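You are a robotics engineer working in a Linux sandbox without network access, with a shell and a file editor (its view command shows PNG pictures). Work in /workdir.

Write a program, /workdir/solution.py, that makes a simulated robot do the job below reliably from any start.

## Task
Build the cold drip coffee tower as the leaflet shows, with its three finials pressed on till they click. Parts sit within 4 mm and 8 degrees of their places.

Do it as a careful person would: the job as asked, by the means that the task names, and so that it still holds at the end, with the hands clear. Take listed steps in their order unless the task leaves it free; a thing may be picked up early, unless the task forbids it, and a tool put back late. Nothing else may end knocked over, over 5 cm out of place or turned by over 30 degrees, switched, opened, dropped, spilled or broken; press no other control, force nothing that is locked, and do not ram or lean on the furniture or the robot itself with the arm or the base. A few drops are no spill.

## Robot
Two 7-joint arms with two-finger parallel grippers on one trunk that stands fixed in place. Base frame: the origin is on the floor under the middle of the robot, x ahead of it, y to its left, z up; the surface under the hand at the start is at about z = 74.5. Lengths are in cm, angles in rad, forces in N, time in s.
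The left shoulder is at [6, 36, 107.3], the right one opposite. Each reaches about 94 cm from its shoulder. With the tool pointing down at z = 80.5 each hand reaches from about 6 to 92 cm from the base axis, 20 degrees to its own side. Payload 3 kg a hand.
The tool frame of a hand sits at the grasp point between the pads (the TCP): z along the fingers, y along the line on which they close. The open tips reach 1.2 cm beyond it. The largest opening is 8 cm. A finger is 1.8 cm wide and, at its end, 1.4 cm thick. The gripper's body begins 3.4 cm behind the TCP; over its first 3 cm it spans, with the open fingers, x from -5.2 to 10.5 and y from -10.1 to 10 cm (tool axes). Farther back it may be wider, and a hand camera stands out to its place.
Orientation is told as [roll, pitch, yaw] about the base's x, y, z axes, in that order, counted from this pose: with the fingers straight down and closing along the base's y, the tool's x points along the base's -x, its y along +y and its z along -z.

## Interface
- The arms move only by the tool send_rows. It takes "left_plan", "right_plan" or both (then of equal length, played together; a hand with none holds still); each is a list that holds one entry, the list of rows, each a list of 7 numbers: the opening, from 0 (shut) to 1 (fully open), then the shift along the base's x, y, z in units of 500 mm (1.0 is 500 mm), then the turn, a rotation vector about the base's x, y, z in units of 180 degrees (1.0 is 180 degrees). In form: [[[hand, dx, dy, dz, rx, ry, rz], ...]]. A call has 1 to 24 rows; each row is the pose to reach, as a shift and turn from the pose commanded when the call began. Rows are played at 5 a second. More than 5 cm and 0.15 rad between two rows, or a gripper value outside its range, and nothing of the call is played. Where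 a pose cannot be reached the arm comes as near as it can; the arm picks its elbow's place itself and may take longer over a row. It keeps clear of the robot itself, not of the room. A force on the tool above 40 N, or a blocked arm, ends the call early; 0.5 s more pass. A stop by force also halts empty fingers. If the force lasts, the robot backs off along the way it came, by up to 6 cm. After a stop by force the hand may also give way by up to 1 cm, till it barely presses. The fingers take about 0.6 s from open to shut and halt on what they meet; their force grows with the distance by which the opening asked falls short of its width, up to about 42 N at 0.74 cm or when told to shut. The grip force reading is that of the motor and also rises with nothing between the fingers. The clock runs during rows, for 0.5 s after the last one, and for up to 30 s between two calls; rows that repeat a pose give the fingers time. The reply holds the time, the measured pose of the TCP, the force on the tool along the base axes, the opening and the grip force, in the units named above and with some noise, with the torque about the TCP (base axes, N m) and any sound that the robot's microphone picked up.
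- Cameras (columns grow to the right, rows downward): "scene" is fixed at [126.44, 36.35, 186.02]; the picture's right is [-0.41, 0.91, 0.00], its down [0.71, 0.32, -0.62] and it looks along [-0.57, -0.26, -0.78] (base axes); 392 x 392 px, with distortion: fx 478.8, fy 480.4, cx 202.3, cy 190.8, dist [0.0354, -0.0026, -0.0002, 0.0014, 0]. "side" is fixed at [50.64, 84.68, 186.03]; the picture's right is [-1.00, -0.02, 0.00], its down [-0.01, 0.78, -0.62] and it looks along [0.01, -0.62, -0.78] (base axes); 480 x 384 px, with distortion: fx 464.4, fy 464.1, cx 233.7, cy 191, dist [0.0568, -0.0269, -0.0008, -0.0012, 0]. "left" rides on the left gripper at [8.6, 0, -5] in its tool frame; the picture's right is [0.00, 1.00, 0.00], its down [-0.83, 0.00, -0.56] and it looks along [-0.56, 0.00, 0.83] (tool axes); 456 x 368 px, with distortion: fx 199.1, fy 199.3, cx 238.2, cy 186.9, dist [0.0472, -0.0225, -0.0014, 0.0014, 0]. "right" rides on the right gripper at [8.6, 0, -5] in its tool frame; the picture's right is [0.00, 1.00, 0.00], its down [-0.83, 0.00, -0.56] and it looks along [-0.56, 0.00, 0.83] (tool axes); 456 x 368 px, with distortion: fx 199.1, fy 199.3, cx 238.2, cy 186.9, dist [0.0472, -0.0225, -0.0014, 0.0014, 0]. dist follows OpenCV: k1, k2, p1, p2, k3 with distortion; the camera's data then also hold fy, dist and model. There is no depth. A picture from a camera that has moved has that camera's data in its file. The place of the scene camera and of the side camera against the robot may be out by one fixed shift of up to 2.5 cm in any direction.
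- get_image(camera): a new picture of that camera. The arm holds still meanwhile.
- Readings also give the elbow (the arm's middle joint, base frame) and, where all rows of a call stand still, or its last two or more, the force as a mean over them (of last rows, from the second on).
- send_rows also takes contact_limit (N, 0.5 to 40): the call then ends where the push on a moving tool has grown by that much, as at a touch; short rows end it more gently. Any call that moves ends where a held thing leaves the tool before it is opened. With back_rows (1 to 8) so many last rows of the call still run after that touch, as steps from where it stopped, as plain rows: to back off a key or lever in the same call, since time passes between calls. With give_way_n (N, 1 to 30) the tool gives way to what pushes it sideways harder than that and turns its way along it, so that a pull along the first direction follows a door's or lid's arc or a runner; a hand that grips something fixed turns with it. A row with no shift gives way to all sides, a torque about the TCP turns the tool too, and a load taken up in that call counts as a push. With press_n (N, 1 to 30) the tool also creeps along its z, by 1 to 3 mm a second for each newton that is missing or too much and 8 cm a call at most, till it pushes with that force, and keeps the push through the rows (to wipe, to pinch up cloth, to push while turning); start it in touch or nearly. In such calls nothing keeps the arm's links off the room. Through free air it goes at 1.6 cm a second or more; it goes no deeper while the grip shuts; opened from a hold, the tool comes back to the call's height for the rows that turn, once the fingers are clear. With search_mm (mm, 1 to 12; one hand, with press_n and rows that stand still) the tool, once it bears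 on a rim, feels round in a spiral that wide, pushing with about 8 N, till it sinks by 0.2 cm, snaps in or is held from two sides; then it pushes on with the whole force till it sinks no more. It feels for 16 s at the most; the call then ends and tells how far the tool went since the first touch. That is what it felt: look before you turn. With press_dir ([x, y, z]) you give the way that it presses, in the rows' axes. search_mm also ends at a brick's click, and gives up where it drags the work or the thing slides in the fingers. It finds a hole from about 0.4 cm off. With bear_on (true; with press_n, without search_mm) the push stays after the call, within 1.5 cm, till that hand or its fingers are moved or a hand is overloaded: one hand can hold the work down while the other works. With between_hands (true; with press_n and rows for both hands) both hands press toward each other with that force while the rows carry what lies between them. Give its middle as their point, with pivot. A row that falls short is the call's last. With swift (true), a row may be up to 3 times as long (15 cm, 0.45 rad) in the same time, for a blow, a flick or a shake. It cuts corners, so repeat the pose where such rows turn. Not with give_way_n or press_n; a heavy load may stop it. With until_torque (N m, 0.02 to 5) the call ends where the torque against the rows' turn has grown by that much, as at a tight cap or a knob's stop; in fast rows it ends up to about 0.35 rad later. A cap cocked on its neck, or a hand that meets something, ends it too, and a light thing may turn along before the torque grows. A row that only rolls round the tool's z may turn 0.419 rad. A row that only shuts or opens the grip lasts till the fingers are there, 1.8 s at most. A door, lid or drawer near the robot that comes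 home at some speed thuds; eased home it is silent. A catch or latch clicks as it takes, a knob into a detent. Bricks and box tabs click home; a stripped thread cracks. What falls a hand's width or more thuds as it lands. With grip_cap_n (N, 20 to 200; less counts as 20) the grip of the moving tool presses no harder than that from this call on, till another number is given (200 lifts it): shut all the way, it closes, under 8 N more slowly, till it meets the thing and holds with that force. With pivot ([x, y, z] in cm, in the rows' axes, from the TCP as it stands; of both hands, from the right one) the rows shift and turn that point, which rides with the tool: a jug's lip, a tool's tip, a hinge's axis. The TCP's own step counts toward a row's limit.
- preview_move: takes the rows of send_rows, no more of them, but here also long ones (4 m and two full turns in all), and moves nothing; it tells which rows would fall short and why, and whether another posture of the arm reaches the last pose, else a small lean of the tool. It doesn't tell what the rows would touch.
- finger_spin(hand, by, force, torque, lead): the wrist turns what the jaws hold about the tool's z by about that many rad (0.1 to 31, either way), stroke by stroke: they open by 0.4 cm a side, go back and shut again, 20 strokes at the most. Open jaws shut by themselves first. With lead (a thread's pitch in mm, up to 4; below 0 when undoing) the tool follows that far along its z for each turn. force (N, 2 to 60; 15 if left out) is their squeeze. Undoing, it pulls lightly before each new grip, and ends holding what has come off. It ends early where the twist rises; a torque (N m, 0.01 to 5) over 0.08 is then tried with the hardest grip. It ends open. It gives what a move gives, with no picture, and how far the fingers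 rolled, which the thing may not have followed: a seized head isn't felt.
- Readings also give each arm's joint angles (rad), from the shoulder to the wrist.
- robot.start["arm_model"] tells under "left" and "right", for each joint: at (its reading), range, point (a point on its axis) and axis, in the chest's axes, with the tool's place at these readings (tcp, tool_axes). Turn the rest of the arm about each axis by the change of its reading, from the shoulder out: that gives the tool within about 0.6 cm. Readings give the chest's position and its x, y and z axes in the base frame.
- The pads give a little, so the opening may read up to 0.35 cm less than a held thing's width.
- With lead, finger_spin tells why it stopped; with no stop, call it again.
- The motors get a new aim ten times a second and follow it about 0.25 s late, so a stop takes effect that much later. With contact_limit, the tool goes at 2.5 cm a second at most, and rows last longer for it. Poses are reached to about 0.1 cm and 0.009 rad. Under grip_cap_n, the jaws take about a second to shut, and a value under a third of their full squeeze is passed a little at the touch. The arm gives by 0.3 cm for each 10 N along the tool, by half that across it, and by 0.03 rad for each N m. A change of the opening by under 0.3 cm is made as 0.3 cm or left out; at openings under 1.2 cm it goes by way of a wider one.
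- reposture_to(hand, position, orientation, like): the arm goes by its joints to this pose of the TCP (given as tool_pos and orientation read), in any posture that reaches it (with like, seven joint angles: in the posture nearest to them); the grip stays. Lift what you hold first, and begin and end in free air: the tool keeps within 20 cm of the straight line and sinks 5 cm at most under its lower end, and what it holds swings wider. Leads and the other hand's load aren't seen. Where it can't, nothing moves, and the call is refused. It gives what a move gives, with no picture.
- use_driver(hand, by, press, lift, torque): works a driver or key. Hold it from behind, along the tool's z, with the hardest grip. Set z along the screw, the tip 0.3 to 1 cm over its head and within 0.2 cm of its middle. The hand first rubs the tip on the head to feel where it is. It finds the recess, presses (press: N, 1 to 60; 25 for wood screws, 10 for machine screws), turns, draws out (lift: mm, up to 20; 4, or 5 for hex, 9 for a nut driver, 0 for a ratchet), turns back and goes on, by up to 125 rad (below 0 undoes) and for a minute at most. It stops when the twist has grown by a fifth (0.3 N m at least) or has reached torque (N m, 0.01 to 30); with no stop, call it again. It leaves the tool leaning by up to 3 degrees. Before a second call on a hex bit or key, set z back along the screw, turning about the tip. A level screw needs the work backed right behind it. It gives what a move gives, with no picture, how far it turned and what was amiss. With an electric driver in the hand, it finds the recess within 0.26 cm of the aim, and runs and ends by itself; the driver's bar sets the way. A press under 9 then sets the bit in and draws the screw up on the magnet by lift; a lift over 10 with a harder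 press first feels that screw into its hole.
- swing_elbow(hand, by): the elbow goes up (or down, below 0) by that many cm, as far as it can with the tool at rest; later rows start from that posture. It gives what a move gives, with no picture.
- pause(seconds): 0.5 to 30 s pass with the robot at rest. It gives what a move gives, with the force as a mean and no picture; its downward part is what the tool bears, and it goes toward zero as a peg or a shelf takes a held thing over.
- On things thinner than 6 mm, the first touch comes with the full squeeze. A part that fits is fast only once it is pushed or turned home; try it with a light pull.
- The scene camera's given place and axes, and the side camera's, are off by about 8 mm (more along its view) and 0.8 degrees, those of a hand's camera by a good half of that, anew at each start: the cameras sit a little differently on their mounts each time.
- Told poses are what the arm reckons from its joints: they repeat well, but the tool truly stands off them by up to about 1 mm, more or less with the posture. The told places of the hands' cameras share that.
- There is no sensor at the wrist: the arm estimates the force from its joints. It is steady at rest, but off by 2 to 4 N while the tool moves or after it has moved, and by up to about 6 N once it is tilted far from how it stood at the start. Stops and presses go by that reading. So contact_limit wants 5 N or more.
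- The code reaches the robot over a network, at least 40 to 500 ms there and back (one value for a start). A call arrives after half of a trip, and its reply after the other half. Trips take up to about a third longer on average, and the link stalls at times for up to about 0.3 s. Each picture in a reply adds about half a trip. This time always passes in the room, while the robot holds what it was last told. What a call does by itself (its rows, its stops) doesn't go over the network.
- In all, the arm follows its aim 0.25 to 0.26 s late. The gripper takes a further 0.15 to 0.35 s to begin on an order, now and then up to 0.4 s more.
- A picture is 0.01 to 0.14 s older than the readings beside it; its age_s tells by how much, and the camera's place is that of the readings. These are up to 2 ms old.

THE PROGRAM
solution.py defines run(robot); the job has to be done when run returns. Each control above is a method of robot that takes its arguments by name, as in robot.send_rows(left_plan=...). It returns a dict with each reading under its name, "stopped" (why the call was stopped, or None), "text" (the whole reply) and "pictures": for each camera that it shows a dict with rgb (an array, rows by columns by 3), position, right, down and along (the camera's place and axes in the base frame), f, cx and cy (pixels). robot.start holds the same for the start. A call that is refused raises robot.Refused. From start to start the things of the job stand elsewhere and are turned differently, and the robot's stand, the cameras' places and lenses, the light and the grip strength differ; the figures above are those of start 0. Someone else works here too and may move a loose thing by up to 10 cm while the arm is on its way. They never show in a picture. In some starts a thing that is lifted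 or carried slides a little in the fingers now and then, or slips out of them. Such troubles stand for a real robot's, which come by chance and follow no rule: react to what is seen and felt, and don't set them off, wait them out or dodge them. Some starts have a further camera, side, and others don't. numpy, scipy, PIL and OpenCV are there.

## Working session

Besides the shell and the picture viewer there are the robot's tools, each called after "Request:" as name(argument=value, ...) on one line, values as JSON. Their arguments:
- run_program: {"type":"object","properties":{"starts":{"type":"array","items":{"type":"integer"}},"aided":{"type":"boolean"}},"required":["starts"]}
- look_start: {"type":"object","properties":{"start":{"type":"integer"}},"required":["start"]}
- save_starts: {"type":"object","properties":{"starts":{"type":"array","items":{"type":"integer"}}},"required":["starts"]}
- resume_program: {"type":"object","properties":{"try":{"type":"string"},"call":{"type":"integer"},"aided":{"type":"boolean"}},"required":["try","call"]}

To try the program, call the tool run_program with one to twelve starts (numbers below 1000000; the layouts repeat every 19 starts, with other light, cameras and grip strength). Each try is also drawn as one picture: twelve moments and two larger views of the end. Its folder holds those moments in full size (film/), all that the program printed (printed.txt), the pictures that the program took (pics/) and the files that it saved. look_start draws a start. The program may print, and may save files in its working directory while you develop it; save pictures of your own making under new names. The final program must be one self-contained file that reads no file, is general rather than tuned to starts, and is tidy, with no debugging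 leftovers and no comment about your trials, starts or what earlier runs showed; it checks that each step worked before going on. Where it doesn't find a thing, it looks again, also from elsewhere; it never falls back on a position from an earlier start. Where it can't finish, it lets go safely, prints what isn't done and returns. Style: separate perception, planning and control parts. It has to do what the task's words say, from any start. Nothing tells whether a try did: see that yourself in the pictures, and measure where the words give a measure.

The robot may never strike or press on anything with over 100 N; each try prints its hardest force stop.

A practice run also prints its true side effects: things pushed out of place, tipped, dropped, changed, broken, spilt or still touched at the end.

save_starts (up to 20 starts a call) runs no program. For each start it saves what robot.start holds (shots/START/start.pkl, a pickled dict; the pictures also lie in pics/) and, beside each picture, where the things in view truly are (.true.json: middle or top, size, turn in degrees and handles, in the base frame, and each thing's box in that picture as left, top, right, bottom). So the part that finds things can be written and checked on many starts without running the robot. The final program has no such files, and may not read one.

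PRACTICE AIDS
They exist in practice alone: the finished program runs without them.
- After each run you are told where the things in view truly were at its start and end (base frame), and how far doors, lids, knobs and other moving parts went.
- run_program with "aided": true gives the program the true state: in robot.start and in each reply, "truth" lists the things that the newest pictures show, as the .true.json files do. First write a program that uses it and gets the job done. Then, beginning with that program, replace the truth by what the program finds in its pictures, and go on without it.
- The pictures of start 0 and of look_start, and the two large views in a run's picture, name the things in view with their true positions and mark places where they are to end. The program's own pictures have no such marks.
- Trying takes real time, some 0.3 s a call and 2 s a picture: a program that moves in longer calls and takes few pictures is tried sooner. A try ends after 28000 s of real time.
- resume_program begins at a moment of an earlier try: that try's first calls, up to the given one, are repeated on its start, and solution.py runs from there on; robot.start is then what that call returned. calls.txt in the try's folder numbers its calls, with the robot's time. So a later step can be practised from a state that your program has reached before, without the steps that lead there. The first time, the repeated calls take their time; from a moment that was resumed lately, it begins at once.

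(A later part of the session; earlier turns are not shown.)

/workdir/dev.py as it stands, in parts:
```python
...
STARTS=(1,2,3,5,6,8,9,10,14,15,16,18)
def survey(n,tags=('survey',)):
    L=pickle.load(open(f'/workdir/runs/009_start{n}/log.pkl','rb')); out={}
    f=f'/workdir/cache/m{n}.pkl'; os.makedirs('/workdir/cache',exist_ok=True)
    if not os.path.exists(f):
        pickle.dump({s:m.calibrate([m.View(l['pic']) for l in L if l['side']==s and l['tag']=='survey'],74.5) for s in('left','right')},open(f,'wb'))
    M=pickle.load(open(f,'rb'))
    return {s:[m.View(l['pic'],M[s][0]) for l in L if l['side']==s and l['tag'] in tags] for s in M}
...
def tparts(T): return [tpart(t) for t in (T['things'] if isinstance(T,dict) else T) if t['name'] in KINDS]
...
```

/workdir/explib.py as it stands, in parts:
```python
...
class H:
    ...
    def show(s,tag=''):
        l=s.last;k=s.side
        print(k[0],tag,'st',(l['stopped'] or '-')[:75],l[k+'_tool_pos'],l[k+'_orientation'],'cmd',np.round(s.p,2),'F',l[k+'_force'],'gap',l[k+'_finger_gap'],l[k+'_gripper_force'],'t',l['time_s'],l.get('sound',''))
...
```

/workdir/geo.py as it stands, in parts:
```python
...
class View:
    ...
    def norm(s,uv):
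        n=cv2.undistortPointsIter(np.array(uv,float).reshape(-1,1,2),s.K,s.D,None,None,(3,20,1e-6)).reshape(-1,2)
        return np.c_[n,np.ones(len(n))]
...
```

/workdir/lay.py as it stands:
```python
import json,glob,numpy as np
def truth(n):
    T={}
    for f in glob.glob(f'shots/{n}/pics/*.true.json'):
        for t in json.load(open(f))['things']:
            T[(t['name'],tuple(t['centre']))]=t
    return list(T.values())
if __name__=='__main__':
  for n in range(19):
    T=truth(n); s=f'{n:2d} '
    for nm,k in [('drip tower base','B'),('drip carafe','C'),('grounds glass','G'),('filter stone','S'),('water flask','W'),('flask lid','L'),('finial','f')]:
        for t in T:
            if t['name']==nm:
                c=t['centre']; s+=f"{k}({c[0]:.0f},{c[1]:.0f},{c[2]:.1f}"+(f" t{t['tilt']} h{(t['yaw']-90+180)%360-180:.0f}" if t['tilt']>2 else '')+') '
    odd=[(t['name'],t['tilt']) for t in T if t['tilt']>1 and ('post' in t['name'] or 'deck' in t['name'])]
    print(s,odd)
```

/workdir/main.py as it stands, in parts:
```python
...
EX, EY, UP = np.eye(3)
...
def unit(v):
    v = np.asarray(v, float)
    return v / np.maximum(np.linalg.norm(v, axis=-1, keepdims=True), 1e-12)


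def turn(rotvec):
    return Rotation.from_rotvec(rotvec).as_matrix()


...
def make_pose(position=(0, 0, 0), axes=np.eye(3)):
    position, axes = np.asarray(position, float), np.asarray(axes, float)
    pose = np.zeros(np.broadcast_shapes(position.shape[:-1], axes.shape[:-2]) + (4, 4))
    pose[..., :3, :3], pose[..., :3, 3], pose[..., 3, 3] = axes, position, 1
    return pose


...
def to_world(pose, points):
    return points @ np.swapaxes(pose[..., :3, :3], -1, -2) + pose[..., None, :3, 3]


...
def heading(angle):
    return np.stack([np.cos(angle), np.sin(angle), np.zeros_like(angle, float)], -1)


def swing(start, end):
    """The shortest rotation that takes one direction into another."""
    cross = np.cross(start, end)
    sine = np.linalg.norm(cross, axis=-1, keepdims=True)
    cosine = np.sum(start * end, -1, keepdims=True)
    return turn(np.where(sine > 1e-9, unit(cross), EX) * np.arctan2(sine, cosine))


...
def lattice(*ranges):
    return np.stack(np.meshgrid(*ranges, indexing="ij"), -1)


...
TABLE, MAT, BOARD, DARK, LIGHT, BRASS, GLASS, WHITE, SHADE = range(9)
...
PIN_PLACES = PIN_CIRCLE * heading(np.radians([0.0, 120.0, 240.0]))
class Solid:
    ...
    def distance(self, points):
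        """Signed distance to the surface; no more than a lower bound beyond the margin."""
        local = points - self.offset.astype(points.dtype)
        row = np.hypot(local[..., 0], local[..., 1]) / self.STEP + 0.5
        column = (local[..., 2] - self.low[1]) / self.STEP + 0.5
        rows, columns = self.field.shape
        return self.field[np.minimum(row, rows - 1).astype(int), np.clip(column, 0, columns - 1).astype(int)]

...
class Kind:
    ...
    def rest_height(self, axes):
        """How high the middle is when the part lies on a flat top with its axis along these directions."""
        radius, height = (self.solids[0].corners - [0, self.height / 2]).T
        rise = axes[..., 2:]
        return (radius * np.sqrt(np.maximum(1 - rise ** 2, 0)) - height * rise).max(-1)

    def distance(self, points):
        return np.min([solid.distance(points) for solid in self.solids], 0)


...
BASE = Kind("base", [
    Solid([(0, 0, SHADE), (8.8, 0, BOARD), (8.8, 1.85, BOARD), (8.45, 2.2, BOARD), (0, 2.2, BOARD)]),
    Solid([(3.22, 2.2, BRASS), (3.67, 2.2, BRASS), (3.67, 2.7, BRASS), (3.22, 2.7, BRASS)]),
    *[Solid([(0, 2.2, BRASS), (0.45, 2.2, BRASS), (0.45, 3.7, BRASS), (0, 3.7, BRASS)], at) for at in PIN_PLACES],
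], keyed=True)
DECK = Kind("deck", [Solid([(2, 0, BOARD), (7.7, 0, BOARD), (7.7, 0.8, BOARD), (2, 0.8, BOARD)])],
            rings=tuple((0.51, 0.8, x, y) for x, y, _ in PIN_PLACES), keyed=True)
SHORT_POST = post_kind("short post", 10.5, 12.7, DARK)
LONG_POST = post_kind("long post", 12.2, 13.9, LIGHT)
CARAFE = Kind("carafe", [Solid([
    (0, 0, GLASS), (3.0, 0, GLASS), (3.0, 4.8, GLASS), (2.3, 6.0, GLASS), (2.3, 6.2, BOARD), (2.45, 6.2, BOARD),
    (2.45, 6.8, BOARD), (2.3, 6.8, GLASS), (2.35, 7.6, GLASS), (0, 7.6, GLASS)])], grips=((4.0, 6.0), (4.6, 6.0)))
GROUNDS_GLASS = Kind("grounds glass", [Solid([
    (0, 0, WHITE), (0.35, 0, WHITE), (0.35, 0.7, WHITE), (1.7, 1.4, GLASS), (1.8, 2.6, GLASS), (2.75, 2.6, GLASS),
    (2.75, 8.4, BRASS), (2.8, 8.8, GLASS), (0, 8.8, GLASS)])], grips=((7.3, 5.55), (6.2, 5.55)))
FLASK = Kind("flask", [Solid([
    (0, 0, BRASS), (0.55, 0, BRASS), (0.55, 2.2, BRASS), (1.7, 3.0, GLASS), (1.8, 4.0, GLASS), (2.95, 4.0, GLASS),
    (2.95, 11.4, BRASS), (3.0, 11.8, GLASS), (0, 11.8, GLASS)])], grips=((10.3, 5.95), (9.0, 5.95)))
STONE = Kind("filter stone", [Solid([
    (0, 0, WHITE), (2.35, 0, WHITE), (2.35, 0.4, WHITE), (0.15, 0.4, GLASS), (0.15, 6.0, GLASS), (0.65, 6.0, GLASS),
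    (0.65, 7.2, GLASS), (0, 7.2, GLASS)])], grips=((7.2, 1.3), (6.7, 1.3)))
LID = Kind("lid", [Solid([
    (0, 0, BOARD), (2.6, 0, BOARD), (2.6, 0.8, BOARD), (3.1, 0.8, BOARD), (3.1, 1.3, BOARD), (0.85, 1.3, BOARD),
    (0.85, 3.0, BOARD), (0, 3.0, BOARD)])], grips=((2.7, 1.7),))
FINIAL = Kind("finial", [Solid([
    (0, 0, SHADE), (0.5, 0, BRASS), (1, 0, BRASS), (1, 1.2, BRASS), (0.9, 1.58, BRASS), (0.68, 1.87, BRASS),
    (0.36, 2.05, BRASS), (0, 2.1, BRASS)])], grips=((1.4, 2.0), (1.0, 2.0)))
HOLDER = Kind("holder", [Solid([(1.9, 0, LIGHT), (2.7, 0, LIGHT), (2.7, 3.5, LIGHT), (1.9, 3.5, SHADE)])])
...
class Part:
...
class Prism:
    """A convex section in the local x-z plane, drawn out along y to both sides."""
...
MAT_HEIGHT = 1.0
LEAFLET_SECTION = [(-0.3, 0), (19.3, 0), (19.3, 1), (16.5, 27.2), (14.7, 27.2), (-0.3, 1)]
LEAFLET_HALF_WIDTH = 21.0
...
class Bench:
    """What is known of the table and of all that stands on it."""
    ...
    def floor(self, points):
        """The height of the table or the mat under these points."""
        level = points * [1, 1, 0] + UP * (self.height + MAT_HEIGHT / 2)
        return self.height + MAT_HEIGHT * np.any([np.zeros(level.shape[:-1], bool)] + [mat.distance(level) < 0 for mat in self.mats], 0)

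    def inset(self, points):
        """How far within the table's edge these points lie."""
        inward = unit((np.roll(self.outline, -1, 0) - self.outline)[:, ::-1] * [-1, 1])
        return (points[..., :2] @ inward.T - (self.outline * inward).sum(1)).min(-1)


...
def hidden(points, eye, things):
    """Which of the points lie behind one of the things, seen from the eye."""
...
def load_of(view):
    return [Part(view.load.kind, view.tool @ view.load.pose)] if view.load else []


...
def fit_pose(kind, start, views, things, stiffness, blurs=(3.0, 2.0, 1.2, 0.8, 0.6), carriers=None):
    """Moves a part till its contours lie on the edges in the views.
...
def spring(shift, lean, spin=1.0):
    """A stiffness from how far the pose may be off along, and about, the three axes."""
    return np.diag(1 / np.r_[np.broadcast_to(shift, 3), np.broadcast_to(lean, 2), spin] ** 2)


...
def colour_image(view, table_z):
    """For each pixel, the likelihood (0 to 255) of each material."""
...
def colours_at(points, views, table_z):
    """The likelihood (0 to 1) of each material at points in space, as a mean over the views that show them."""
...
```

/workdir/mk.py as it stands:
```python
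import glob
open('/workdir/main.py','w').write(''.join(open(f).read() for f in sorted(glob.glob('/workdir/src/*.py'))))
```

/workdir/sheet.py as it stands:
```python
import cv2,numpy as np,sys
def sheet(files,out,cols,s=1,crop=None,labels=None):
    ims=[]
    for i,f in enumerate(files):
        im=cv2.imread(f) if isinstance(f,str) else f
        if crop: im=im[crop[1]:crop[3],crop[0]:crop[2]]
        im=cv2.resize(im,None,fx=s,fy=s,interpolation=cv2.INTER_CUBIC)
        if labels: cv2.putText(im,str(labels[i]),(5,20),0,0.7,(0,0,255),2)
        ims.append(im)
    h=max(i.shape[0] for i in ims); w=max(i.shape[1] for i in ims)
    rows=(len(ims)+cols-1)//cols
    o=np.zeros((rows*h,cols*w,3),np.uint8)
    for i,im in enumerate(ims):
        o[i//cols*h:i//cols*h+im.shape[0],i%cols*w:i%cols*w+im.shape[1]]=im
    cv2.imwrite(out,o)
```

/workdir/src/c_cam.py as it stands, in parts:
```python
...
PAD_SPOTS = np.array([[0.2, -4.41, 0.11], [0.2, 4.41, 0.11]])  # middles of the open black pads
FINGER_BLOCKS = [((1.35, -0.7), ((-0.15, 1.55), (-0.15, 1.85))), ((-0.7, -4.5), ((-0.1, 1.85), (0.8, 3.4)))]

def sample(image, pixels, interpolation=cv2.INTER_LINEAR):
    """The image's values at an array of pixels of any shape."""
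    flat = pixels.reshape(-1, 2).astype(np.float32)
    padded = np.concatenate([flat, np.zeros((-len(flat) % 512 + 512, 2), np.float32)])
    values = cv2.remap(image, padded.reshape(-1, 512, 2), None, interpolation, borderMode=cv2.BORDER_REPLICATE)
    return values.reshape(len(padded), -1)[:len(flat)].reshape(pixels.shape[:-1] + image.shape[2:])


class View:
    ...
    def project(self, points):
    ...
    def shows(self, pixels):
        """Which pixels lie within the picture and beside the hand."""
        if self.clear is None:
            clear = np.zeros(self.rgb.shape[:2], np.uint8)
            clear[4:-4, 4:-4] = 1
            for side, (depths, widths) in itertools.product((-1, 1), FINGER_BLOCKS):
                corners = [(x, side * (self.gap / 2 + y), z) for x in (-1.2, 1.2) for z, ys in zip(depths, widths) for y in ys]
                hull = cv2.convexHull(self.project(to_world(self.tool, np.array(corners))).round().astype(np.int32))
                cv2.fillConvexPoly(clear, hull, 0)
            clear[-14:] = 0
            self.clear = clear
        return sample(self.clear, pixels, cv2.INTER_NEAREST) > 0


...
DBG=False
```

View /workdir/v/a.png

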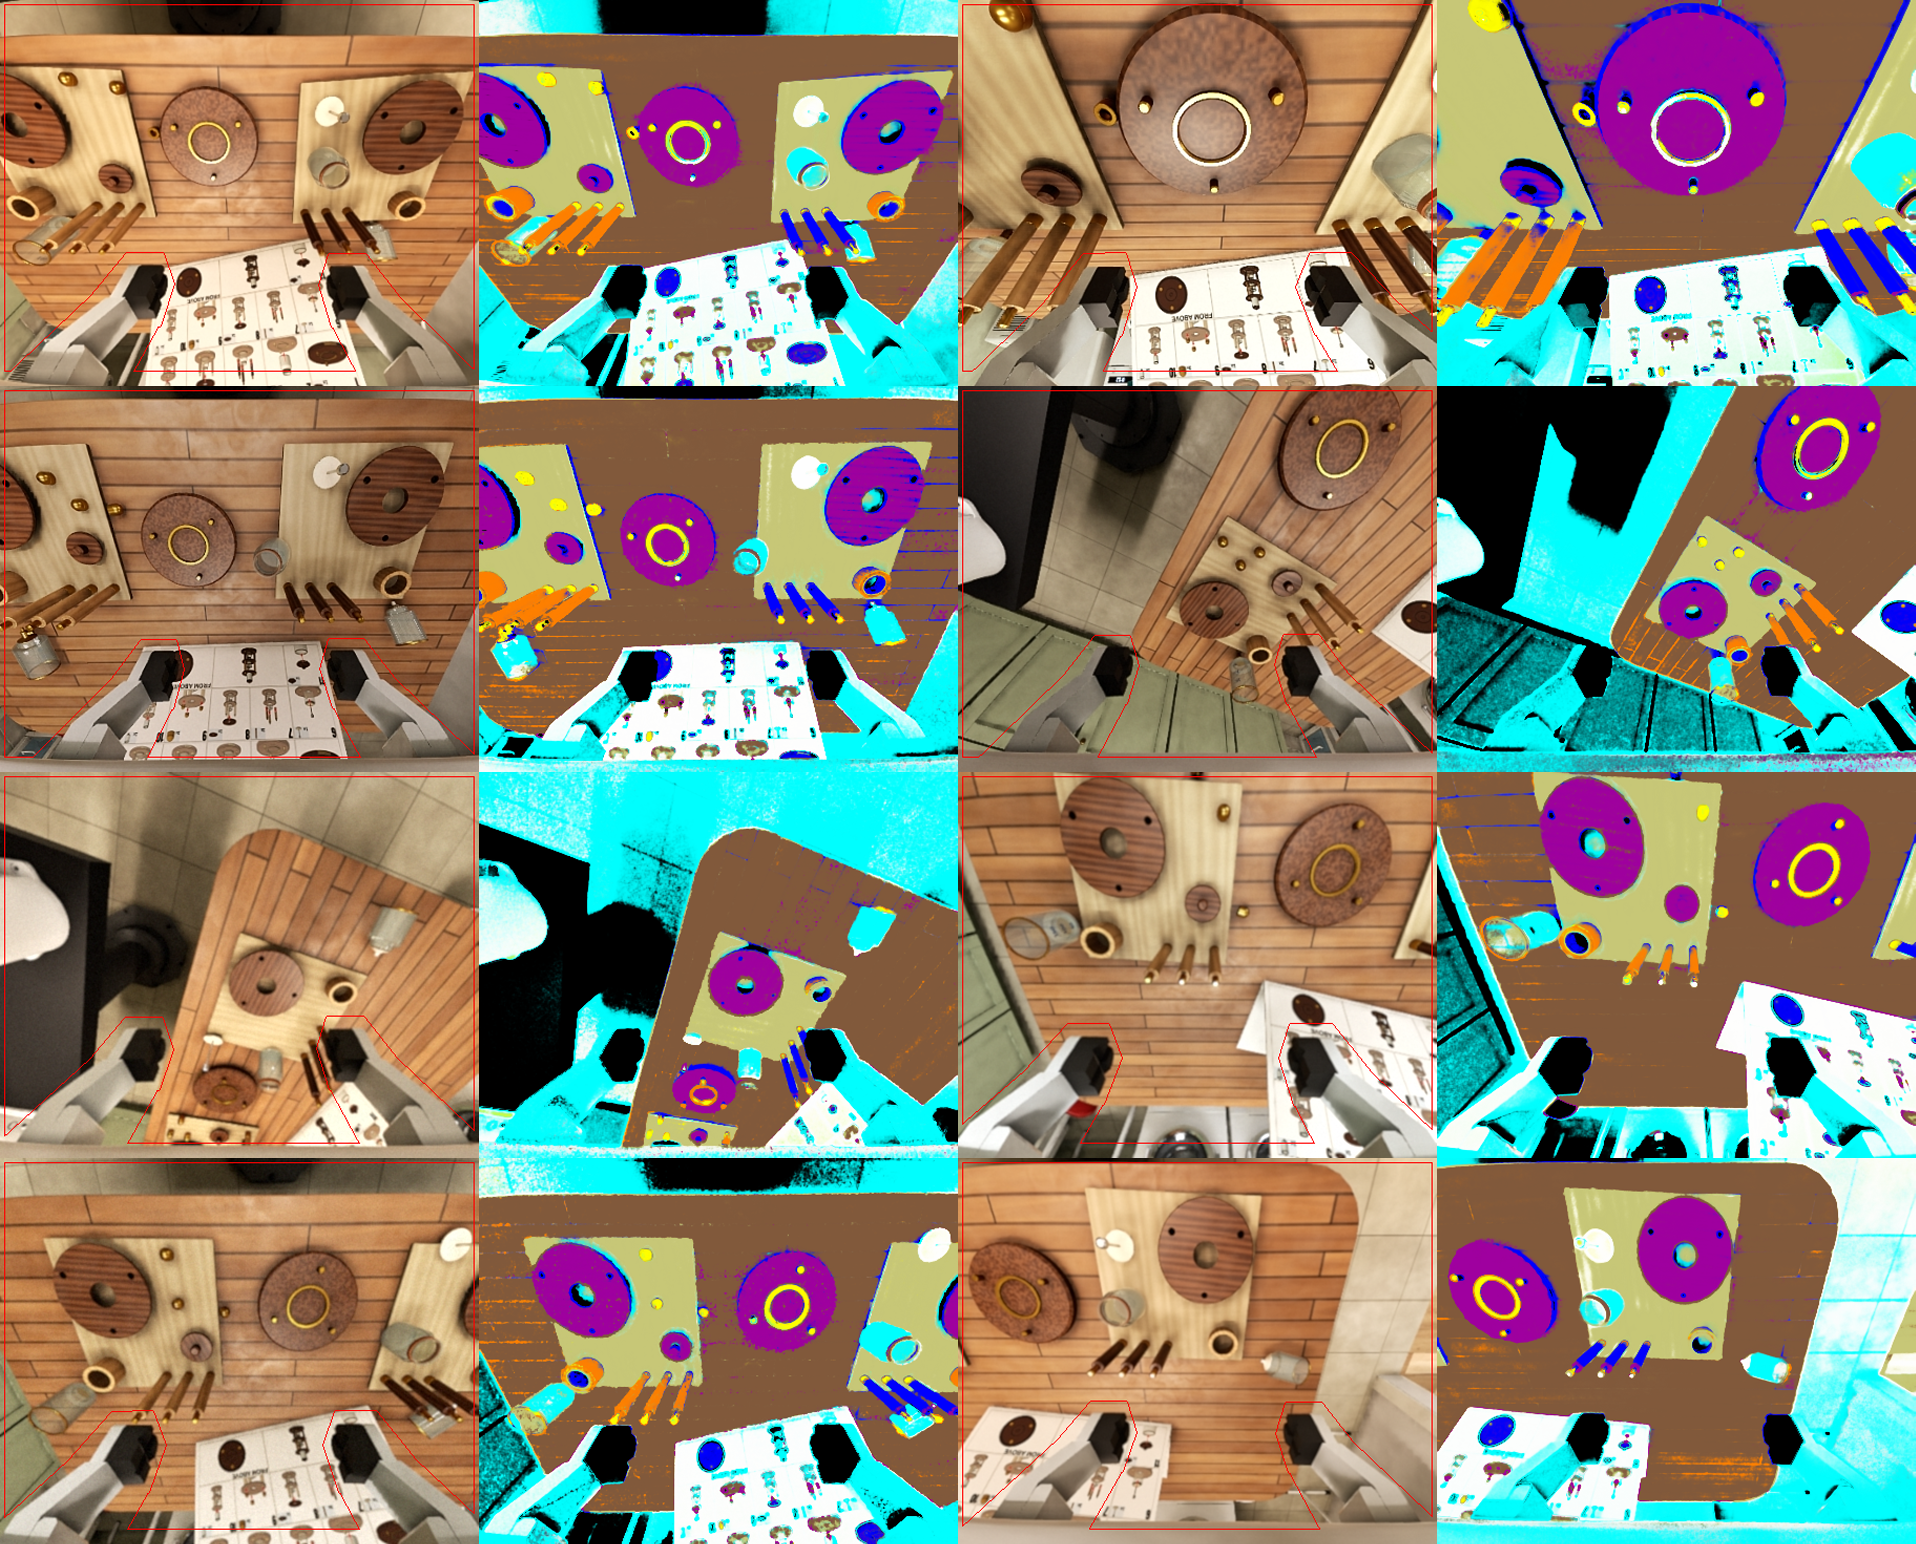

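```bash
cd /workdir && python - <<'E'
s=open('src/c_cam.py').read()
s=s.replace("((-0.7, -4.5), ((-0.1, 1.85), (0.8, 3.4)))","((-0.7, -5.0), ((-0.1, 1.85), (-0.3, 3.6)))").replace("for x in (-1.2, 1.2)","for x in (-1.05, 1.05)").replace("clear[-14:] = 0","clear[-20:] = 0")
open('src/c_cam.py','w').write(s)
E
cat > src/f_find.py <<'E'
# ---- Finding the table, the mats, the leaflet and the parts ----------------------------

RANDOM = np.random.default_rng(0)


def evolve(score, population, spread, rounds=8, keep=16, children=16):
    """A random search for the parameters with the highest score."""
    for k in range(rounds + 1):
        values = score(population)
        order = np.argsort(-values)[:keep]
        best, value = population[order[0]], values[order[0]]
        offspring = np.repeat(population[order], children, 0)
        population = np.r_[population[order], offspring + RANDOM.normal(size=offspring.shape) * spread * 0.72 ** k]
    return best, float(value)


def flat_poses(parameters, height):
    """Poses on a level surface from x, y and yaw."""
    return make_pose(parameters[..., :3] * [1, 1, 0] + UP * height, turn(parameters[..., 2:3] * UP))


def find_table(views, height):
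    grid = lattice(np.arange(10.0, 125), np.arange(-95.0, 96), [height])[:, :, 0]
    colours = colours_at(grid, views, height)
    wood = ndimage.binary_opening(colours[..., TABLE] + colours[..., MAT] + colours[..., BOARD] > 0.55, iterations=2)
    labels, _ = ndimage.label(ndimage.binary_dilation(wood, iterations=2))
    top = wood & (labels == 1 + np.argmax(np.bincount(labels.ravel())[1:]))
    return cv2.convexHull(grid[top][:, :2].astype(np.float32))[:, 0].astype(float)


def find_mats(views, bench):
    step, (low, high) = 0.3, (bench.outline.min(0), bench.outline.max(0))
    grid = lattice(np.arange(low[0], high[0], step), np.arange(low[1], high[1], step), [bench.height + MAT_HEIGHT])[:, :, 0]
    colours = colours_at(grid, views, bench.height)
    contrast = colours[..., MAT] - colours[..., TABLE]
    labels, count = ndimage.label(ndimage.binary_opening((contrast > 0.2) & (bench.inset(grid) > 0), iterations=2))
    side = np.c_[np.ones(30), np.linspace(-0.95, 0.95, 30)]
    rim = np.r_[side, -side, side[:, ::-1], -side[:, ::-1]]

    def score(boxes):
        def band(grow):
            local = np.pad(rim * boxes[:, None, 3:] + grow * np.trunc(rim), ((0, 0), (0, 0), (0, 1)))
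            return sample(contrast, (to_world(flat_poses(boxes, 0), local)[..., 1::-1] - low[::-1]) / step).mean(1)
        return band(-0.25) + band(-1.0) - band(0.25) - band(1.0)

    mats = []
    for label in np.flatnonzero(np.bincount(labels.ravel())[1:] * step ** 2 > 120) + 1:
        centre, size, angle = cv2.minAreaRect(grid[labels == label][:, :2].astype(np.float32))
        start = np.array([[*centre, np.radians(angle), size[0] / 2, size[1] / 2]])
        box, _ = evolve(score, start, [0.6, 0.6, 0.04, 0.6, 0.6], rounds=12)
        section = [(-box[3], -1), (box[3], -1), (box[3], MAT_HEIGHT), (-box[3], MAT_HEIGHT)]
        mats.append(Prism(flat_poses(box, bench.height), section, box[4]))
    return mats


def find_leaflet(views, bench):
    """The leaflet is a white board that leans back from a front edge on the table."""
    board = np.r_[lattice(np.arange(3.0, 24, 4), np.arange(-18.0, 19, 6)).reshape(-1, 2),
                  lattice([0.8], np.arange(-20.0, 21, 2))[0], lattice(np.arange(2.0, 20, 2), [-20.2, 20.2]).reshape(-1, 2)]
    board = np.c_[0.5 * board[:, 0], board[:, 1], 0.7 + 0.866 * board[:, 0]]
    beside = np.r_[lattice([-1.0], np.arange(-22.0, 23, 2), [0]).reshape(-1, 3),
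                   lattice(np.arange(0.0, 8), [-22.0, 22.0], [0]).reshape(-1, 3)]

    def score(places):
        poses = flat_poses(places, bench.height)
        on, off = (colours_at(to_world(poses, points), views, bench.height) for points in (board, beside))
        return (on[..., WHITE] - on[..., TABLE]).mean(1) + 0.6 * (off[..., TABLE] - off[..., WHITE]).mean(1)

    places = lattice(np.arange(45.0, 105, 3), np.arange(-48.0, 49, 6), np.arange(-0.8, 0.9, 0.2)).reshape(-1, 3)
    place, value = evolve(score, places, [1.5, 3, 0.08], keep=8, children=8)
    return [Prism(flat_poses(place, bench.height), LEAFLET_SECTION, LEAFLET_HALF_WIDTH + 0.5)] if value > 0.55 else []


class ColourSpace:
    """The materials that the views show at each point of a block of space."""

    def __init__(self, views, bench, low, high, step):
        self.low, self.step = np.array(low, float), step
        self.grid = lattice(*[np.arange(a, b, step, dtype=np.float32) for a, b in zip(low, high)])
        self.values = np.stack([colours_at(layer, views, bench.height) for layer in np.moveaxis(self.grid, 2, 0)], 2)
        self.values[bench.inset(self.grid[:, :, 0]) < -1] = 0

    def erase(self, thing, margin):
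        """Takes away what a known thing explains."""
        first = np.maximum((thing.centre - thing.reach - margin - self.low) // self.step, 0).astype(int)
        block = tuple(slice(a, a + int(2 * (thing.reach + margin) / self.step) + 2) for a in first)
        self.values[block][thing.distance(self.grid[block]) < margin] = 0

    def at(self, points, materials):
        cells = np.clip(((points - self.low) / self.step + 0.5).astype(int), 0, np.array(self.values.shape[:3]) - 1)
        return self.values[cells[..., 0], cells[..., 1], cells[..., 2], materials]

    def seeds(self, kind, count):
        """The places that look most like the middle of a part of this kind."""
        width = np.clip(kind.radius * 0.4, 0.4, 3.0) / self.step
        likeness = self.values[..., kind.colour] - 0.5 * (self.values[..., TABLE] + self.values[..., MAT])
        likeness = ndimage.gaussian_filter(likeness, (width, width, min(width, 0.3 * kind.height / self.step)), mode="nearest")
        best, layer = likeness.max(2), likeness.argmax(2)
        peaks = np.argwhere((best == ndimage.maximum_filter(best, int(2 * max(kind.radius, 1.5) / self.step) | 1)) & (best > 0.08))
        peaks = peaks[np.argsort(-best[tuple(peaks.T)])[:count]]
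        return [self.grid[i, j, layer[i, j]].astype(float) for i, j in peaks]


def pose_from(kind, centre, axis):
    axes = swing(UP, unit(axis))
    return make_pose(centre - axes @ kind.middle, axes)


def guesses(kind, seed, space, bench):
    """Poses near a seed in which the part stands, lies or leans and fills the space of its colours."""
    chosen = RANDOM.permutation(np.flatnonzero(kind.colours < SHADE))[:110]
    core = kind.skin[chosen] - min(0.3, kind.height / 4) * kind.normals[chosen]
    shell = (kind.skin + 1.3 * kind.normals)[RANDOM.permutation(len(kind.skin))[:90]]

    def poses(rows):
        axis = unit(rows[..., 3:])
        lift = bench.floor(rows[..., :3]) + kind.rest_height(axis) + rows[..., 2]
        return pose_from(kind, rows[..., :3] * [1, 1, 0] + lift[..., None] * UP, axis)

    def score(rows):
        placed = poses(rows)
        within, around = to_world(placed, core), to_world(placed, shell)
        value = space.at(within, kind.colours[chosen]) - 0.3 * (space.at(within, TABLE) + space.at(within, MAT))
        above = around[..., 2] > bench.height + 0.3
        beside = (space.at(around, kind.colour) * above).sum(1) / (above.sum(1) + 1)
        return value.mean(1) - 0.6 * beside - 0.02 * np.abs(rows[:, 2]) - (rows[:, 2] < -1.1) - (rows[:, 2] > 3)

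    found = []
    for lean, wobble in ((0, 0), (0.6, 0.12), (np.pi / 2, 0.12))[:1 if kind in (BASE, HOLDER) else 3]:
        count = 500 if lean else 150
        axes = np.sin(lean) * heading(RANDOM.uniform(0, 2 * np.pi, count)) + np.cos(lean) * UP
        places = seed[:2] + RANDOM.normal(size=(count, 2)) * 0.3 * kind.radius
        places += axes[:, :2] * RANDOM.uniform(-0.35, 0.35, (count, 1)) * kind.height
        population = np.c_[places, RANDOM.uniform(0, 1.2, count), axes]
        row, value = evolve(score, population, [0.5, 0.5, 0.4, wobble, wobble, wobble], rounds=6, keep=10, children=12)
        found.append((value, poses(row)))
    top = max(value for value, _ in found)
    return [pose for value, pose in found if value > max(0.1, top - 0.15)]


def best_views(centre, views, count):
    """The nearest views that show a place."""
    shown = [view for view in views if view.shows(view.project(centre[None]))[0]]
    return sorted(shown, key=lambda view: np.linalg.norm(view.eye - centre))[:count]


def colour_match(part, views, things, table_z):
    """How far the part's surface shows in its own colours."""
    kind, matches = part.kind, []
    chosen = np.flatnonzero(kind.colours < SHADE)[::max(1, len(kind.skin) // 160)]
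    points, normals = to_world(part.pose, kind.skin[chosen]), kind.normals[chosen] @ part.pose[:3, :3].T
    for view in views:
        pixels = view.project(points)
        shows = view.shows(pixels) & ((unit(view.eye - points) * normals).sum(1) > 0.35)
        shows[shows] = ~hidden(points[shows], view.eye, [part, *things, *load_of(view)])
        matches.append(sample(colour_image(view, table_z), pixels[shows])[np.arange(shows.sum()), kind.colours[chosen][shows]])
    matches = np.concatenate([[0], *matches])
    return float(matches.mean()) / 255


def with_best_spin(kind, pose, views, table_z):
    """Turns the base or a deck about its axis to where its three pins or holes show."""
    spins = pose @ make_pose(axes=turn(np.outer(np.arange(0, 2 * np.pi / 3, 0.02), UP)))
    spots = PIN_PLACES + UP * (kind.height - (0.6 if kind is BASE else 0))
    colours = colours_at(to_world(spins, spots), views, table_z)
    return spins[np.argmin(ndimage.uniform_filter1d(colours[..., BOARD].sum(1), 5, mode="wrap"))]


def variants(kind, pose):
    """A guess, and the other poses that fill about the same space."""
    centre, axis = Part(kind, pose).centre, pose[:3, 2]
    if kind is FINIAL:
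        axes = [UP, -UP, *heading(np.arange(8) * np.pi / 4), *(heading(np.arange(4) * np.pi / 2) - UP)]
    elif axis[2] < 0.6 and not kind.keyed:
        axes = [axis, -axis]
    else:
        return [pose]
    return [pose_from(kind, centre, other) for other in axes]


def examine(kind, pose, views, bench, things):
    """Fits a guess to the views and scores it by edges and colours."""
    views = best_views(Part(kind, pose).centre, views, 5)
    if len(views) < 2:
        return Part(kind, pose)
    if kind.keyed:
        pose = with_best_spin(kind, pose, views, bench.height)
    pose, edges = fit_pose(kind, pose, views, things, spring(0.6, 0.01 if kind in (BASE, HOLDER) else 0.15, 0.1))
    part = Part(kind, pose)
    part.score = float(np.sqrt(edges * colour_match(part, views, things, bench.height)))
    return part


def overlap(a, b):
    """The share of one part's surface that lies within another thing."""
    return float((b.distance(to_world(a.pose, a.kind.skin)) < -0.25).mean())


def find_parts(wanted, views, bench, known, low, high):
    """Looks between two corners of the table for parts, given as kinds with counts, beside the known things."""
    space = ColourSpace(views, bench, [*low, bench.height + 0.4], [*high, bench.height + 15], 0.6)
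    for thing in known:
        space.erase(thing, 0.4 if isinstance(thing, Part) else 1.5)
    found = []
    for group in SEARCH_ORDER:
        things, candidates = known + found, []
        for kind in (kind for kind in group if wanted.get(kind)):
            for seed in space.seeds(kind, wanted[kind] + 3):
                poses = guesses(kind, seed, space, bench)
                poses = [other for pose in poses[:1 if kind is FINIAL else 3] for other in variants(kind, pose)]
                candidates += [examine(kind, pose, views, bench, things) for pose in poses]
        if DBG: print([(p.kind.name[:5],p.centre.round().tolist(),round(p.axis[2],1),round(p.score,2)) for p in sorted(candidates,key=lambda p:-p.score)])
        for part in sorted(candidates, key=lambda part: -part.score):
            spare = sum(other.kind is part.kind for other in found) < wanted[part.kind]
            if spare and part.score > LEAST_SCORE and not any(clash(part, other) for other in known + found):
                found.append(part)
                space.erase(part, 0.4)
    return found


def clash(part, thing):
    """Whether the two cannot both be there."""
    same_place = np.linalg.norm(part.centre - thing.centre) < 0.6 * min(part.reach, thing.reach) and thing.kind is part.kind if isinstance(thing, Part) else False
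    return same_place or overlap(part, thing) > 0.12 or (isinstance(thing, Part) and overlap(thing, part) > 0.12)


LEAST_SCORE = 0.35
SEARCH_ORDER = [(BASE, DECK), (SHORT_POST,), (LONG_POST, HOLDER), (CARAFE, GROUNDS_GLASS, FLASK), (STONE, LID), (FINIAL,)]
CONTENTS = {BASE: 1, DECK: 2, SHORT_POST: 3, LONG_POST: 3, CARAFE: 1, GROUNDS_GLASS: 1, FLASK: 1, STONE: 1, LID: 1, FINIAL: 3}


def survey_bench(views, height):
    bench = Bench(height, find_table(views, height))
    bench.mats, bench.fixtures = find_mats(views, bench), find_leaflet(views, bench)
    found = find_parts({**CONTENTS, HOLDER: 2}, views, bench, bench.things(), bench.outline.min(0), bench.outline.max(0))
    bench.parts = [part for part in found if part.kind is not HOLDER]
    bench.fixtures += [part for part in found if part.kind is HOLDER]
    return bench


E
python mk.py; cat >> dev.py <<'E'
def report(B,P):
    s=''
    for k in list(m.CONTENTS)+[m.HOLDER]:
        F=[p for p in B.parts+B.fixtures if getattr(p,'kind',0) is k];s+=k.name[:2]+k.name[-1]+':'
        for p in F:
            d=min([np.linalg.norm(p.centre-q.centre) for q in P if q.kind is k]+[99]);tl=np.degrees(np.arccos(p.axis[2]))
            s+=f'{p.score*100:.0f}'+(f'/{d:.1f}' if .25<d<3 or (d>3 and k not in(m.FINIAL,m.HOLDER)) else '')+(f'/t{tl:.0f}' if tl>5 else '')+' '
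        if len(F)<m.CONTENTS.get(k,2): s+='MISSING '
    return s
E
cat > t14.py <<'E'
from dev import *
import time,sys
for n in map(int,sys.argv[1:]) if sys.argv[1:] else STARTS:
    S=survey(n);V=S['left']+S['right'];t=time.time();m.DBG=len(sys.argv)==2
    B=m.survey_bench(V,74.5);pickle.dump(B,open(f'cache/b{n}.pkl','wb')) if 0 else 0
    print(n,'%.0fs'%(time.time()-t),report(B,tparts(truth(n))),'\n    mats',[(x.section[1,0].round(2).item(),round(float(x.half_width),2)) for x in B.mats],'leaf',B.fixtures[0].pose[:2,3],B.outline.min(0),B.outline.max(0))
E
OMP_NUM_THREADS=1 python t14.py 9
```

```text
[('deck', [39.0, 35.0, 77.0], np.float64(1.0), 0.79), ('deck', [39.0, 35.0, 77.0], np.float64(1.0), 0.79), ('deck', [37.0, -32.0, 77.0], np.float64(1.0), 0.78), ('deck', [37.0, -32.0, 77.0], np.float64(1.0), 0.78), ('base', [39.0, 1.0, 76.0], np.float64(1.0), 0.76), ('deck', [40.0, 2.0, 80.0], np.float64(0.8), 0.49), ('deck', [39.0, 2.0, 77.0], np.float64(1.0), 0.46), ('deck', [40.0, -3.0, 82.0], np.float64(-0.1), 0.28)]
[('short', [55.0, 18.0, 82.0], np.float64(1.0), 0.71), ('short', [55.0, 22.0, 82.0], np.float64(1.0), 0.68), ('short', [55.0, 27.0, 82.0], np.float64(1.0), 0.67), ('short', [55.0, 26.0, 82.0], np.float64(1.0), 0.55), ('short', [71.0, 1.0, 81.0], np.float64(1.0), 0.37), ('short', [71.0, -1.0, 81.0], np.float64(0.9), 0.32), ('short', [51.0, -36.0, 81.0], np.float64(-0.5), 0.24), ('short', [52.0, -36.0, 81.0], np.float64(0.5), 0.22), ('short', [52.0, -36.0, 81.0], np.float64(0.7), 0.22)]
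[('long ', [55.0, -17.0, 82.0], np.float64(1.0), 0.68), ('long ', [55.0, -22.0, 82.0], np.float64(1.0), 0.67), ('long ', [54.0, -26.0, 82.0], np.float64(1.0), 0.67), ('holde', [52.0, -37.0, 78.0], np.float64(1.0), 0.5), ('long ', [55.0, -24.0, 82.0], np.float64(0.9), 0.44), ('holde', [54.0, 38.0, 77.0], np.float64(1.0), 0.4), ('holde', [55.0, -19.0, 79.0], np.float64(1.0), 0.3), ('holde', [53.0, -23.0, 77.0], np.float64(1.0), 0.28), ('holde', [53.0, -24.0, 77.0], np.float64(1.0), 0.28), ('long ', [53.0, -34.0, 77.0], np.float64(0.1), 0.23), ('long ', [53.0, -34.0, 77.0], np.float64(-0.1), 0.21)]
[('flask', [48.0, -25.0, 79.0], np.float64(0.2), 0.64), ('groun', [48.0, -24.0, 79.0], np.float64(0.2), 0.64), ('caraf', [43.0, 21.0, 79.0], np.float64(1.0), 0.56), ('caraf', [43.0, 21.0, 79.0], np.float64(1.0), 0.56), ('groun', [61.0, 28.0, 77.0], np.float64(-0.1), 0.56), ('flask', [48.0, -25.0, 79.0], np.float64(0.4), 0.55), ('caraf', [47.0, -23.0, 79.0], np.float64(-0.1), 0.54), ('caraf', [47.0, -23.0, 79.0], np.float64(0.2), 0.54), ('caraf', [47.0, -24.0, 79.0], np.float64(-0.4), 0.51), ('groun', [61.0, 28.0, 77.0], np.float64(0.4), 0.5), ('groun', [48.0, -26.0, 78.0], np.float64(0.7), 0.47), ('groun', [43.0, 21.0, 79.0], np.float64(1.0), 0.45), ('groun', [61.0, 26.0, 77.0], np.float64(0.0), 0.45), ('groun', [48.0, -24.0, 79.0], np.float64(0.1), 0.44), ('groun', [61.0, 28.0, 77.0], np.float64(-0.6), 0.44), ('caraf', [48.0, -24.0, 80.0], np.float64(0.6), 0.43), ('groun', [48.0, -25.0, 79.0], np.float64(1.0), 0.4), ('caraf', [48.0, -24.0, 79.0], np.float64(1.0), 0.4), ('groun', [97.0, -55.0, 81.0], np.float64(1.0), 0.4), ('flask', [96.0, -54.0, 81.0], np.float64(1.0), 0.39), ('caraf', [43.0, 21.0, 79.0], np.float64(0.3), 0.39), ('groun', [61.0, 28.0, 78.0], np.float64(1.0), 0.38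), ('groun', [43.0, 21.0, 78.0], np.float64(0.7), 0.37), ('flask', [48.0, -25.0, 79.0], np.float64(-0.7), 0.37), ('groun', [98.0, -56.0, 79.0], np.float64(0.9), 0.37), ('flask', [99.0, -53.0, 79.0], np.float64(0.1), 0.36), ('flask', [97.0, 55.0, 82.0], np.float64(1.0), 0.35), ('caraf', [96.0, -55.0, 82.0], np.float64(0.7), 0.35), ('groun', [99.0, -55.0, 79.0], np.float64(0.4), 0.34), ('caraf', [100.0, -54.0, 79.0], np.float64(-0.2), 0.33), ('groun', [43.0, 22.0, 78.0], np.float64(-0.1), 0.33), ('caraf', [100.0, -53.0, 78.0], np.float64(0.2), 0.33), ('flask', [97.0, -56.0, 80.0], np.float64(0.9), 0.33), ('flask', [99.0, -53.0, 79.0], np.float64(-0.5), 0.33), ('flask', [97.0, 56.0, 79.0], np.float64(-0.4), 0.32), ('caraf', [44.0, 22.0, 79.0], np.float64(-0.1), 0.31), ('groun', [98.0, -54.0, 80.0], np.float64(-0.5), 0.3), ('flask', [48.0, -26.0, 79.0], np.float64(0.1), 0.29), ('caraf', [95.0, 56.0, 80.0], np.float64(-0.2), 0.29), ('caraf', [98.0, 55.0, 81.0], np.float64(1.0), 0.29), ('flask', [97.0, 54.0, 80.0], np.float64(1.0), 0.29), ('caraf', [95.0, 55.0, 80.0], np.float64(0.3), 0.29), ('flask', [98.0, 56.0, 79.0], np.float64(0.4), 0.29), ('flask', [43.0, 24.0, 78.0], np.float64(-0.0), 0.27), ('groun', [43.0, 22.0, 77.0], np.float64(-0.0), 0.27), ('caraf', [96.0, 56.0, 79.0], np.float64(1.0), 0.24), ('flask', [43.0, 24.0, 78.0], np.float64(0.0), 0.2)]
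[('lid', [33.0, -30.0, 78.0], np.float64(0.3), 0.54), ('lid', [35.0, 37.0, 77.0], np.float64(1.0), 0.5), ('lid', [33.0, -30.0, 78.0], np.float64(-0.2), 0.48), ('lid', [33.0, -33.0, 79.0], np.float64(1.0), 0.47), ('lid', [41.0, -30.0, 79.0], np.float64(1.0), 0.46), ('lid', [33.0, -31.0, 80.0], np.float64(0.9), 0.43), ('lid', [35.0, 35.0, 80.0], np.float64(0.9), 0.42), ('lid', [43.0, 38.0, 79.0], np.float64(1.0), 0.41), ('filte', [101.0, -8.0, 79.0], np.float64(-0.6), 0.4), ('lid', [43.0, 38.0, 77.0], np.float64(1.0), 0.4), ('lid', [41.0, -30.0, 76.0], np.float64(1.0), 0.39), ('filte', [101.0, -7.0, 78.0], np.float64(0.7), 0.38), ('filte', [103.0, 8.0, 79.0], np.float64(0.9), 0.36), ('filte', [103.0, -5.0, 80.0], np.float64(1.0), 0.0), ('filte', [102.0, 1.0, 77.0], np.float64(0.1), 0.0), ('filte', [102.0, 1.0, 77.0], np.float64(-0.1), 0.0), ('filte', [89.0, 27.0, 79.0], np.float64(0.5), 0.0), ('filte', [89.0, 27.0, 79.0], np.float64(-0.5), 0.0), ('filte', [88.0, 28.0, 77.0], np.float64(-0.5), 0.0), ('filte', [88.0, 28.0, 77.0], np.float64(0.5), 0.0), ('filte', [101.0, 3.0, 78.0], np.float64(0.7), 0.0), ('filte', [102.0, 1.0, 77.0], np.float64(-0.4), 0.0), ('filte', [102.0, 1.0, 77.0], np.float64(0.4), 0.0), ('filte', [103.0, 9.0, 79.0], np.float64(1.0), 0.0), ('filte', [101.0, 14.0, 76.0], np.float64(-0.3), 0.0), ('filte', [101.0, 14.0, 76.0], np.float64(0.3), 0.0)]
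[('finia', [40.0, -17.0, 76.0], np.float64(1.0), 0.78), ('finia', [31.0, -21.0, 76.0], np.float64(1.0), 0.77), ('finia', [31.0, -21.0, 76.0], np.float64(-1.0), 0.76), ('finia', [40.0, -17.0, 76.0], np.float64(-1.0), 0.75), ('finia', [27.0, -19.0, 75.0], np.float64(1.0), 0.69), ('finia', [31.0, -21.0, 76.0], np.float64(-0.4), 0.68), ('finia', [40.0, -17.0, 76.0], np.float64(0.2), 0.68), ('finia', [31.0, -21.0, 76.0], np.float64(-0.1), 0.67), ('finia', [27.0, -19.0, 75.0], np.float64(-1.0), 0.67), ('finia', [40.0, -17.0, 76.0], np.float64(0.3), 0.67), ('finia', [31.0, -21.0, 76.0], np.float64(0.2), 0.67), ('finia', [40.0, -17.0, 76.0], np.float64(-0.8), 0.66), ('finia', [31.0, -21.0, 76.0], np.float64(0.1), 0.65), ('finia', [40.0, -17.0, 76.0], np.float64(-0.2), 0.65), ('finia', [40.0, -17.0, 76.0], np.float64(0.2), 0.65), ('finia', [31.0, -21.0, 76.0], np.float64(-0.7), 0.65), ('finia', [31.0, -21.0, 76.0], np.float64(-0.7), 0.65), ('finia', [31.0, -21.0, 76.0], np.float64(-0.8), 0.65), ('finia', [40.0, -17.0, 76.0], np.float64(0.2), 0.64), ('finia', [31.0, -21.0, 76.0], np.float64(-0.2), 0.64), ('finia', [40.0, -17.0, 76.0], np.float64(0.1), 0.64), ('finia', [40.0, -17.0, 76.0], np.float64(-0.1), 0.63), ('finia', [40.0, -17.0, 76.0], np.float64(-0.7), 0.63), ('finia', [40.0, -17.0, 76.0], np.float64(-0.2), 0.62), ('finia', [31.0, -21.0, 76.0], np.float64(-0.1), 0.62), ('finia', [31.0, -21.0, 76.0], np.float64(0.1), 0.62), ('finia', [40.0, -17.0, 76.0], np.float64(-0.6), 0.62), ('finia', [31.0, -21.0, 76.0], np.float64(0.1), 0.61), ('finia', [27.0, -19.0, 75.0], np.float64(0.2), 0.6), ('finia', [27.0, -19.0, 75.0], np.float64(0.1), 0.6), ('finia', [27.0, -19.0, 75.0], np.float64(-0.3), 0.6), ('finia', [31.0, -21.0, 76.0], np.float64(-0.6), 0.6), ('finia', [27.0, -19.0, 75.0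], np.float64(-0.3), 0.6), ('finia', [27.0, -19.0, 75.0], np.float64(-0.0), 0.59), ('finia', [40.0, -17.0, 76.0], np.float64(-0.7), 0.59), ('finia', [27.0, -19.0, 75.0], np.float64(-0.7), 0.59), ('finia', [27.0, -19.0, 75.0], np.float64(-0.7), 0.58), ('finia', [27.0, -19.0, 75.0], np.float64(0.0), 0.57), ('finia', [27.0, -19.0, 75.0], np.float64(0.2), 0.57), ('finia', [27.0, -19.0, 75.0], np.float64(-0.1), 0.56), ('finia', [27.0, -19.0, 75.0], np.float64(-0.8), 0.56), ('finia', [27.0, -19.0, 75.0], np.float64(-0.6), 0.55), ('finia', [38.0, 4.0, 78.0], np.float64(-0.1), 0.3), ('finia', [38.0, 4.0, 78.0], np.float64(0.0), 0.29), ('finia', [38.0, -3.0, 77.0], np.float64(-0.8), 0.29), ('finia', [38.0, 4.0, 78.0], np.float64(-0.3), 0.29), ('finia', [38.0, -2.0, 79.0], np.float64(0.2), 0.28), ('finia', [39.0, 4.0, 78.0], np.float64(0.1), 0.28), ('finia', [42.0, 1.0, 79.0], np.float64(-0.0), 0.28), ('finia', [38.0, 3.0, 78.0], np.float64(1.0), 0.28), ('finia', [38.0, 4.0, 78.0], np.float64(-0.6), 0.28), ('finia', [38.0, 4.0, 78.0], np.float64(-0.1), 0.27), ('finia', [38.0, -2.0, 80.0], np.float64(0.0), 0.27), ('finia', [38.0, 4.0, 78.0], np.float64(-0.6), 0.27), ('finia', [38.0, -2.0, 80.0], np.float64(0.1), 0.27), ('finia', [38.0, 4.0, 79.0], np.float64(-0.2), 0.26), ('finia', [42.0, 1.0, 79.0], np.float64(-0.0), 0.26), ('finia', [42.0, 2.0, 79.0], np.float64(0.2), 0.26), ('finia', [38.0, -3.0, 79.0], np.float64(0.0), 0.26), ('finia', [38.0, -3.0, 79.0], np.float64(-0.0), 0.26), ('finia', [42.0, 2.0, 79.0], np.float64(-1.0), 0.26), ('finia', [37.0, -2.0, 80.0], np.float64(0.2), 0.26), ('finia', [38.0, -3.0, 79.0], np.float64(-0.9), 0.25), ('finia', [43.0, 2.0, 78.0], np.float64(-0.1), 0.25), ('finia', [42.0, 2.0, 80.0], np.float64(0.1), 0.24), ('finia', [42.0, 1.0, 78.0], np.float64(-0.9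), 0.24), ('finia', [37.0, -3.0, 79.0], np.float64(-0.5), 0.24), ('finia', [42.0, 2.0, 78.0], np.float64(-0.6), 0.24), ('finia', [38.0, 3.0, 78.0], np.float64(-0.0), 0.24), ('finia', [38.0, 4.0, 79.0], np.float64(-1.0), 0.24), ('finia', [42.0, 1.0, 79.0], np.float64(-0.7), 0.24), ('finia', [42.0, 2.0, 79.0], np.float64(-0.5), 0.24), ('finia', [38.0, -2.0, 80.0], np.float64(0.0), 0.24), ('finia', [37.0, -2.0, 80.0], np.float64(1.0), 0.23), ('finia', [38.0, -3.0, 78.0], np.float64(-0.6), 0.23), ('finia', [38.0, -2.0, 80.0], np.float64(0.1), 0.23), ('finia', [42.0, 1.0, 78.0], np.float64(1.0), 0.23), ('finia', [39.0, 3.0, 78.0], np.float64(-0.6), 0.23), ('finia', [38.0, -3.0, 79.0], np.float64(-1.0), 0.22), ('finia', [42.0, 2.0, 79.0], np.float64(-0.0), 0.22), ('finia', [38.0, 3.0, 78.0], np.float64(0.0), 0.22), ('finia', [42.0, 2.0, 79.0], np.float64(-0.1), 0.21), ('finia', [38.0, 4.0, 78.0], np.float64(-0.9), 0.19), ('finia', [42.0, 1.0, 79.0], np.float64(0.0), 0.19)]
9 14s bae:76 dek:79 78 sht:71 68 67 lot:68 67 67 cae:56 grs:56/0.3/t96 flk:64/t79 fie:40/78.7/t127 lid:54/17.6/t75 fil:78 77/t7 69 hor:50 40  
    mats [(13.670000076293945, 14.12), (13.739999771118164, 14.14)] leaf [69.83 12.69] [ 23. -59.] [102.  60.]
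```

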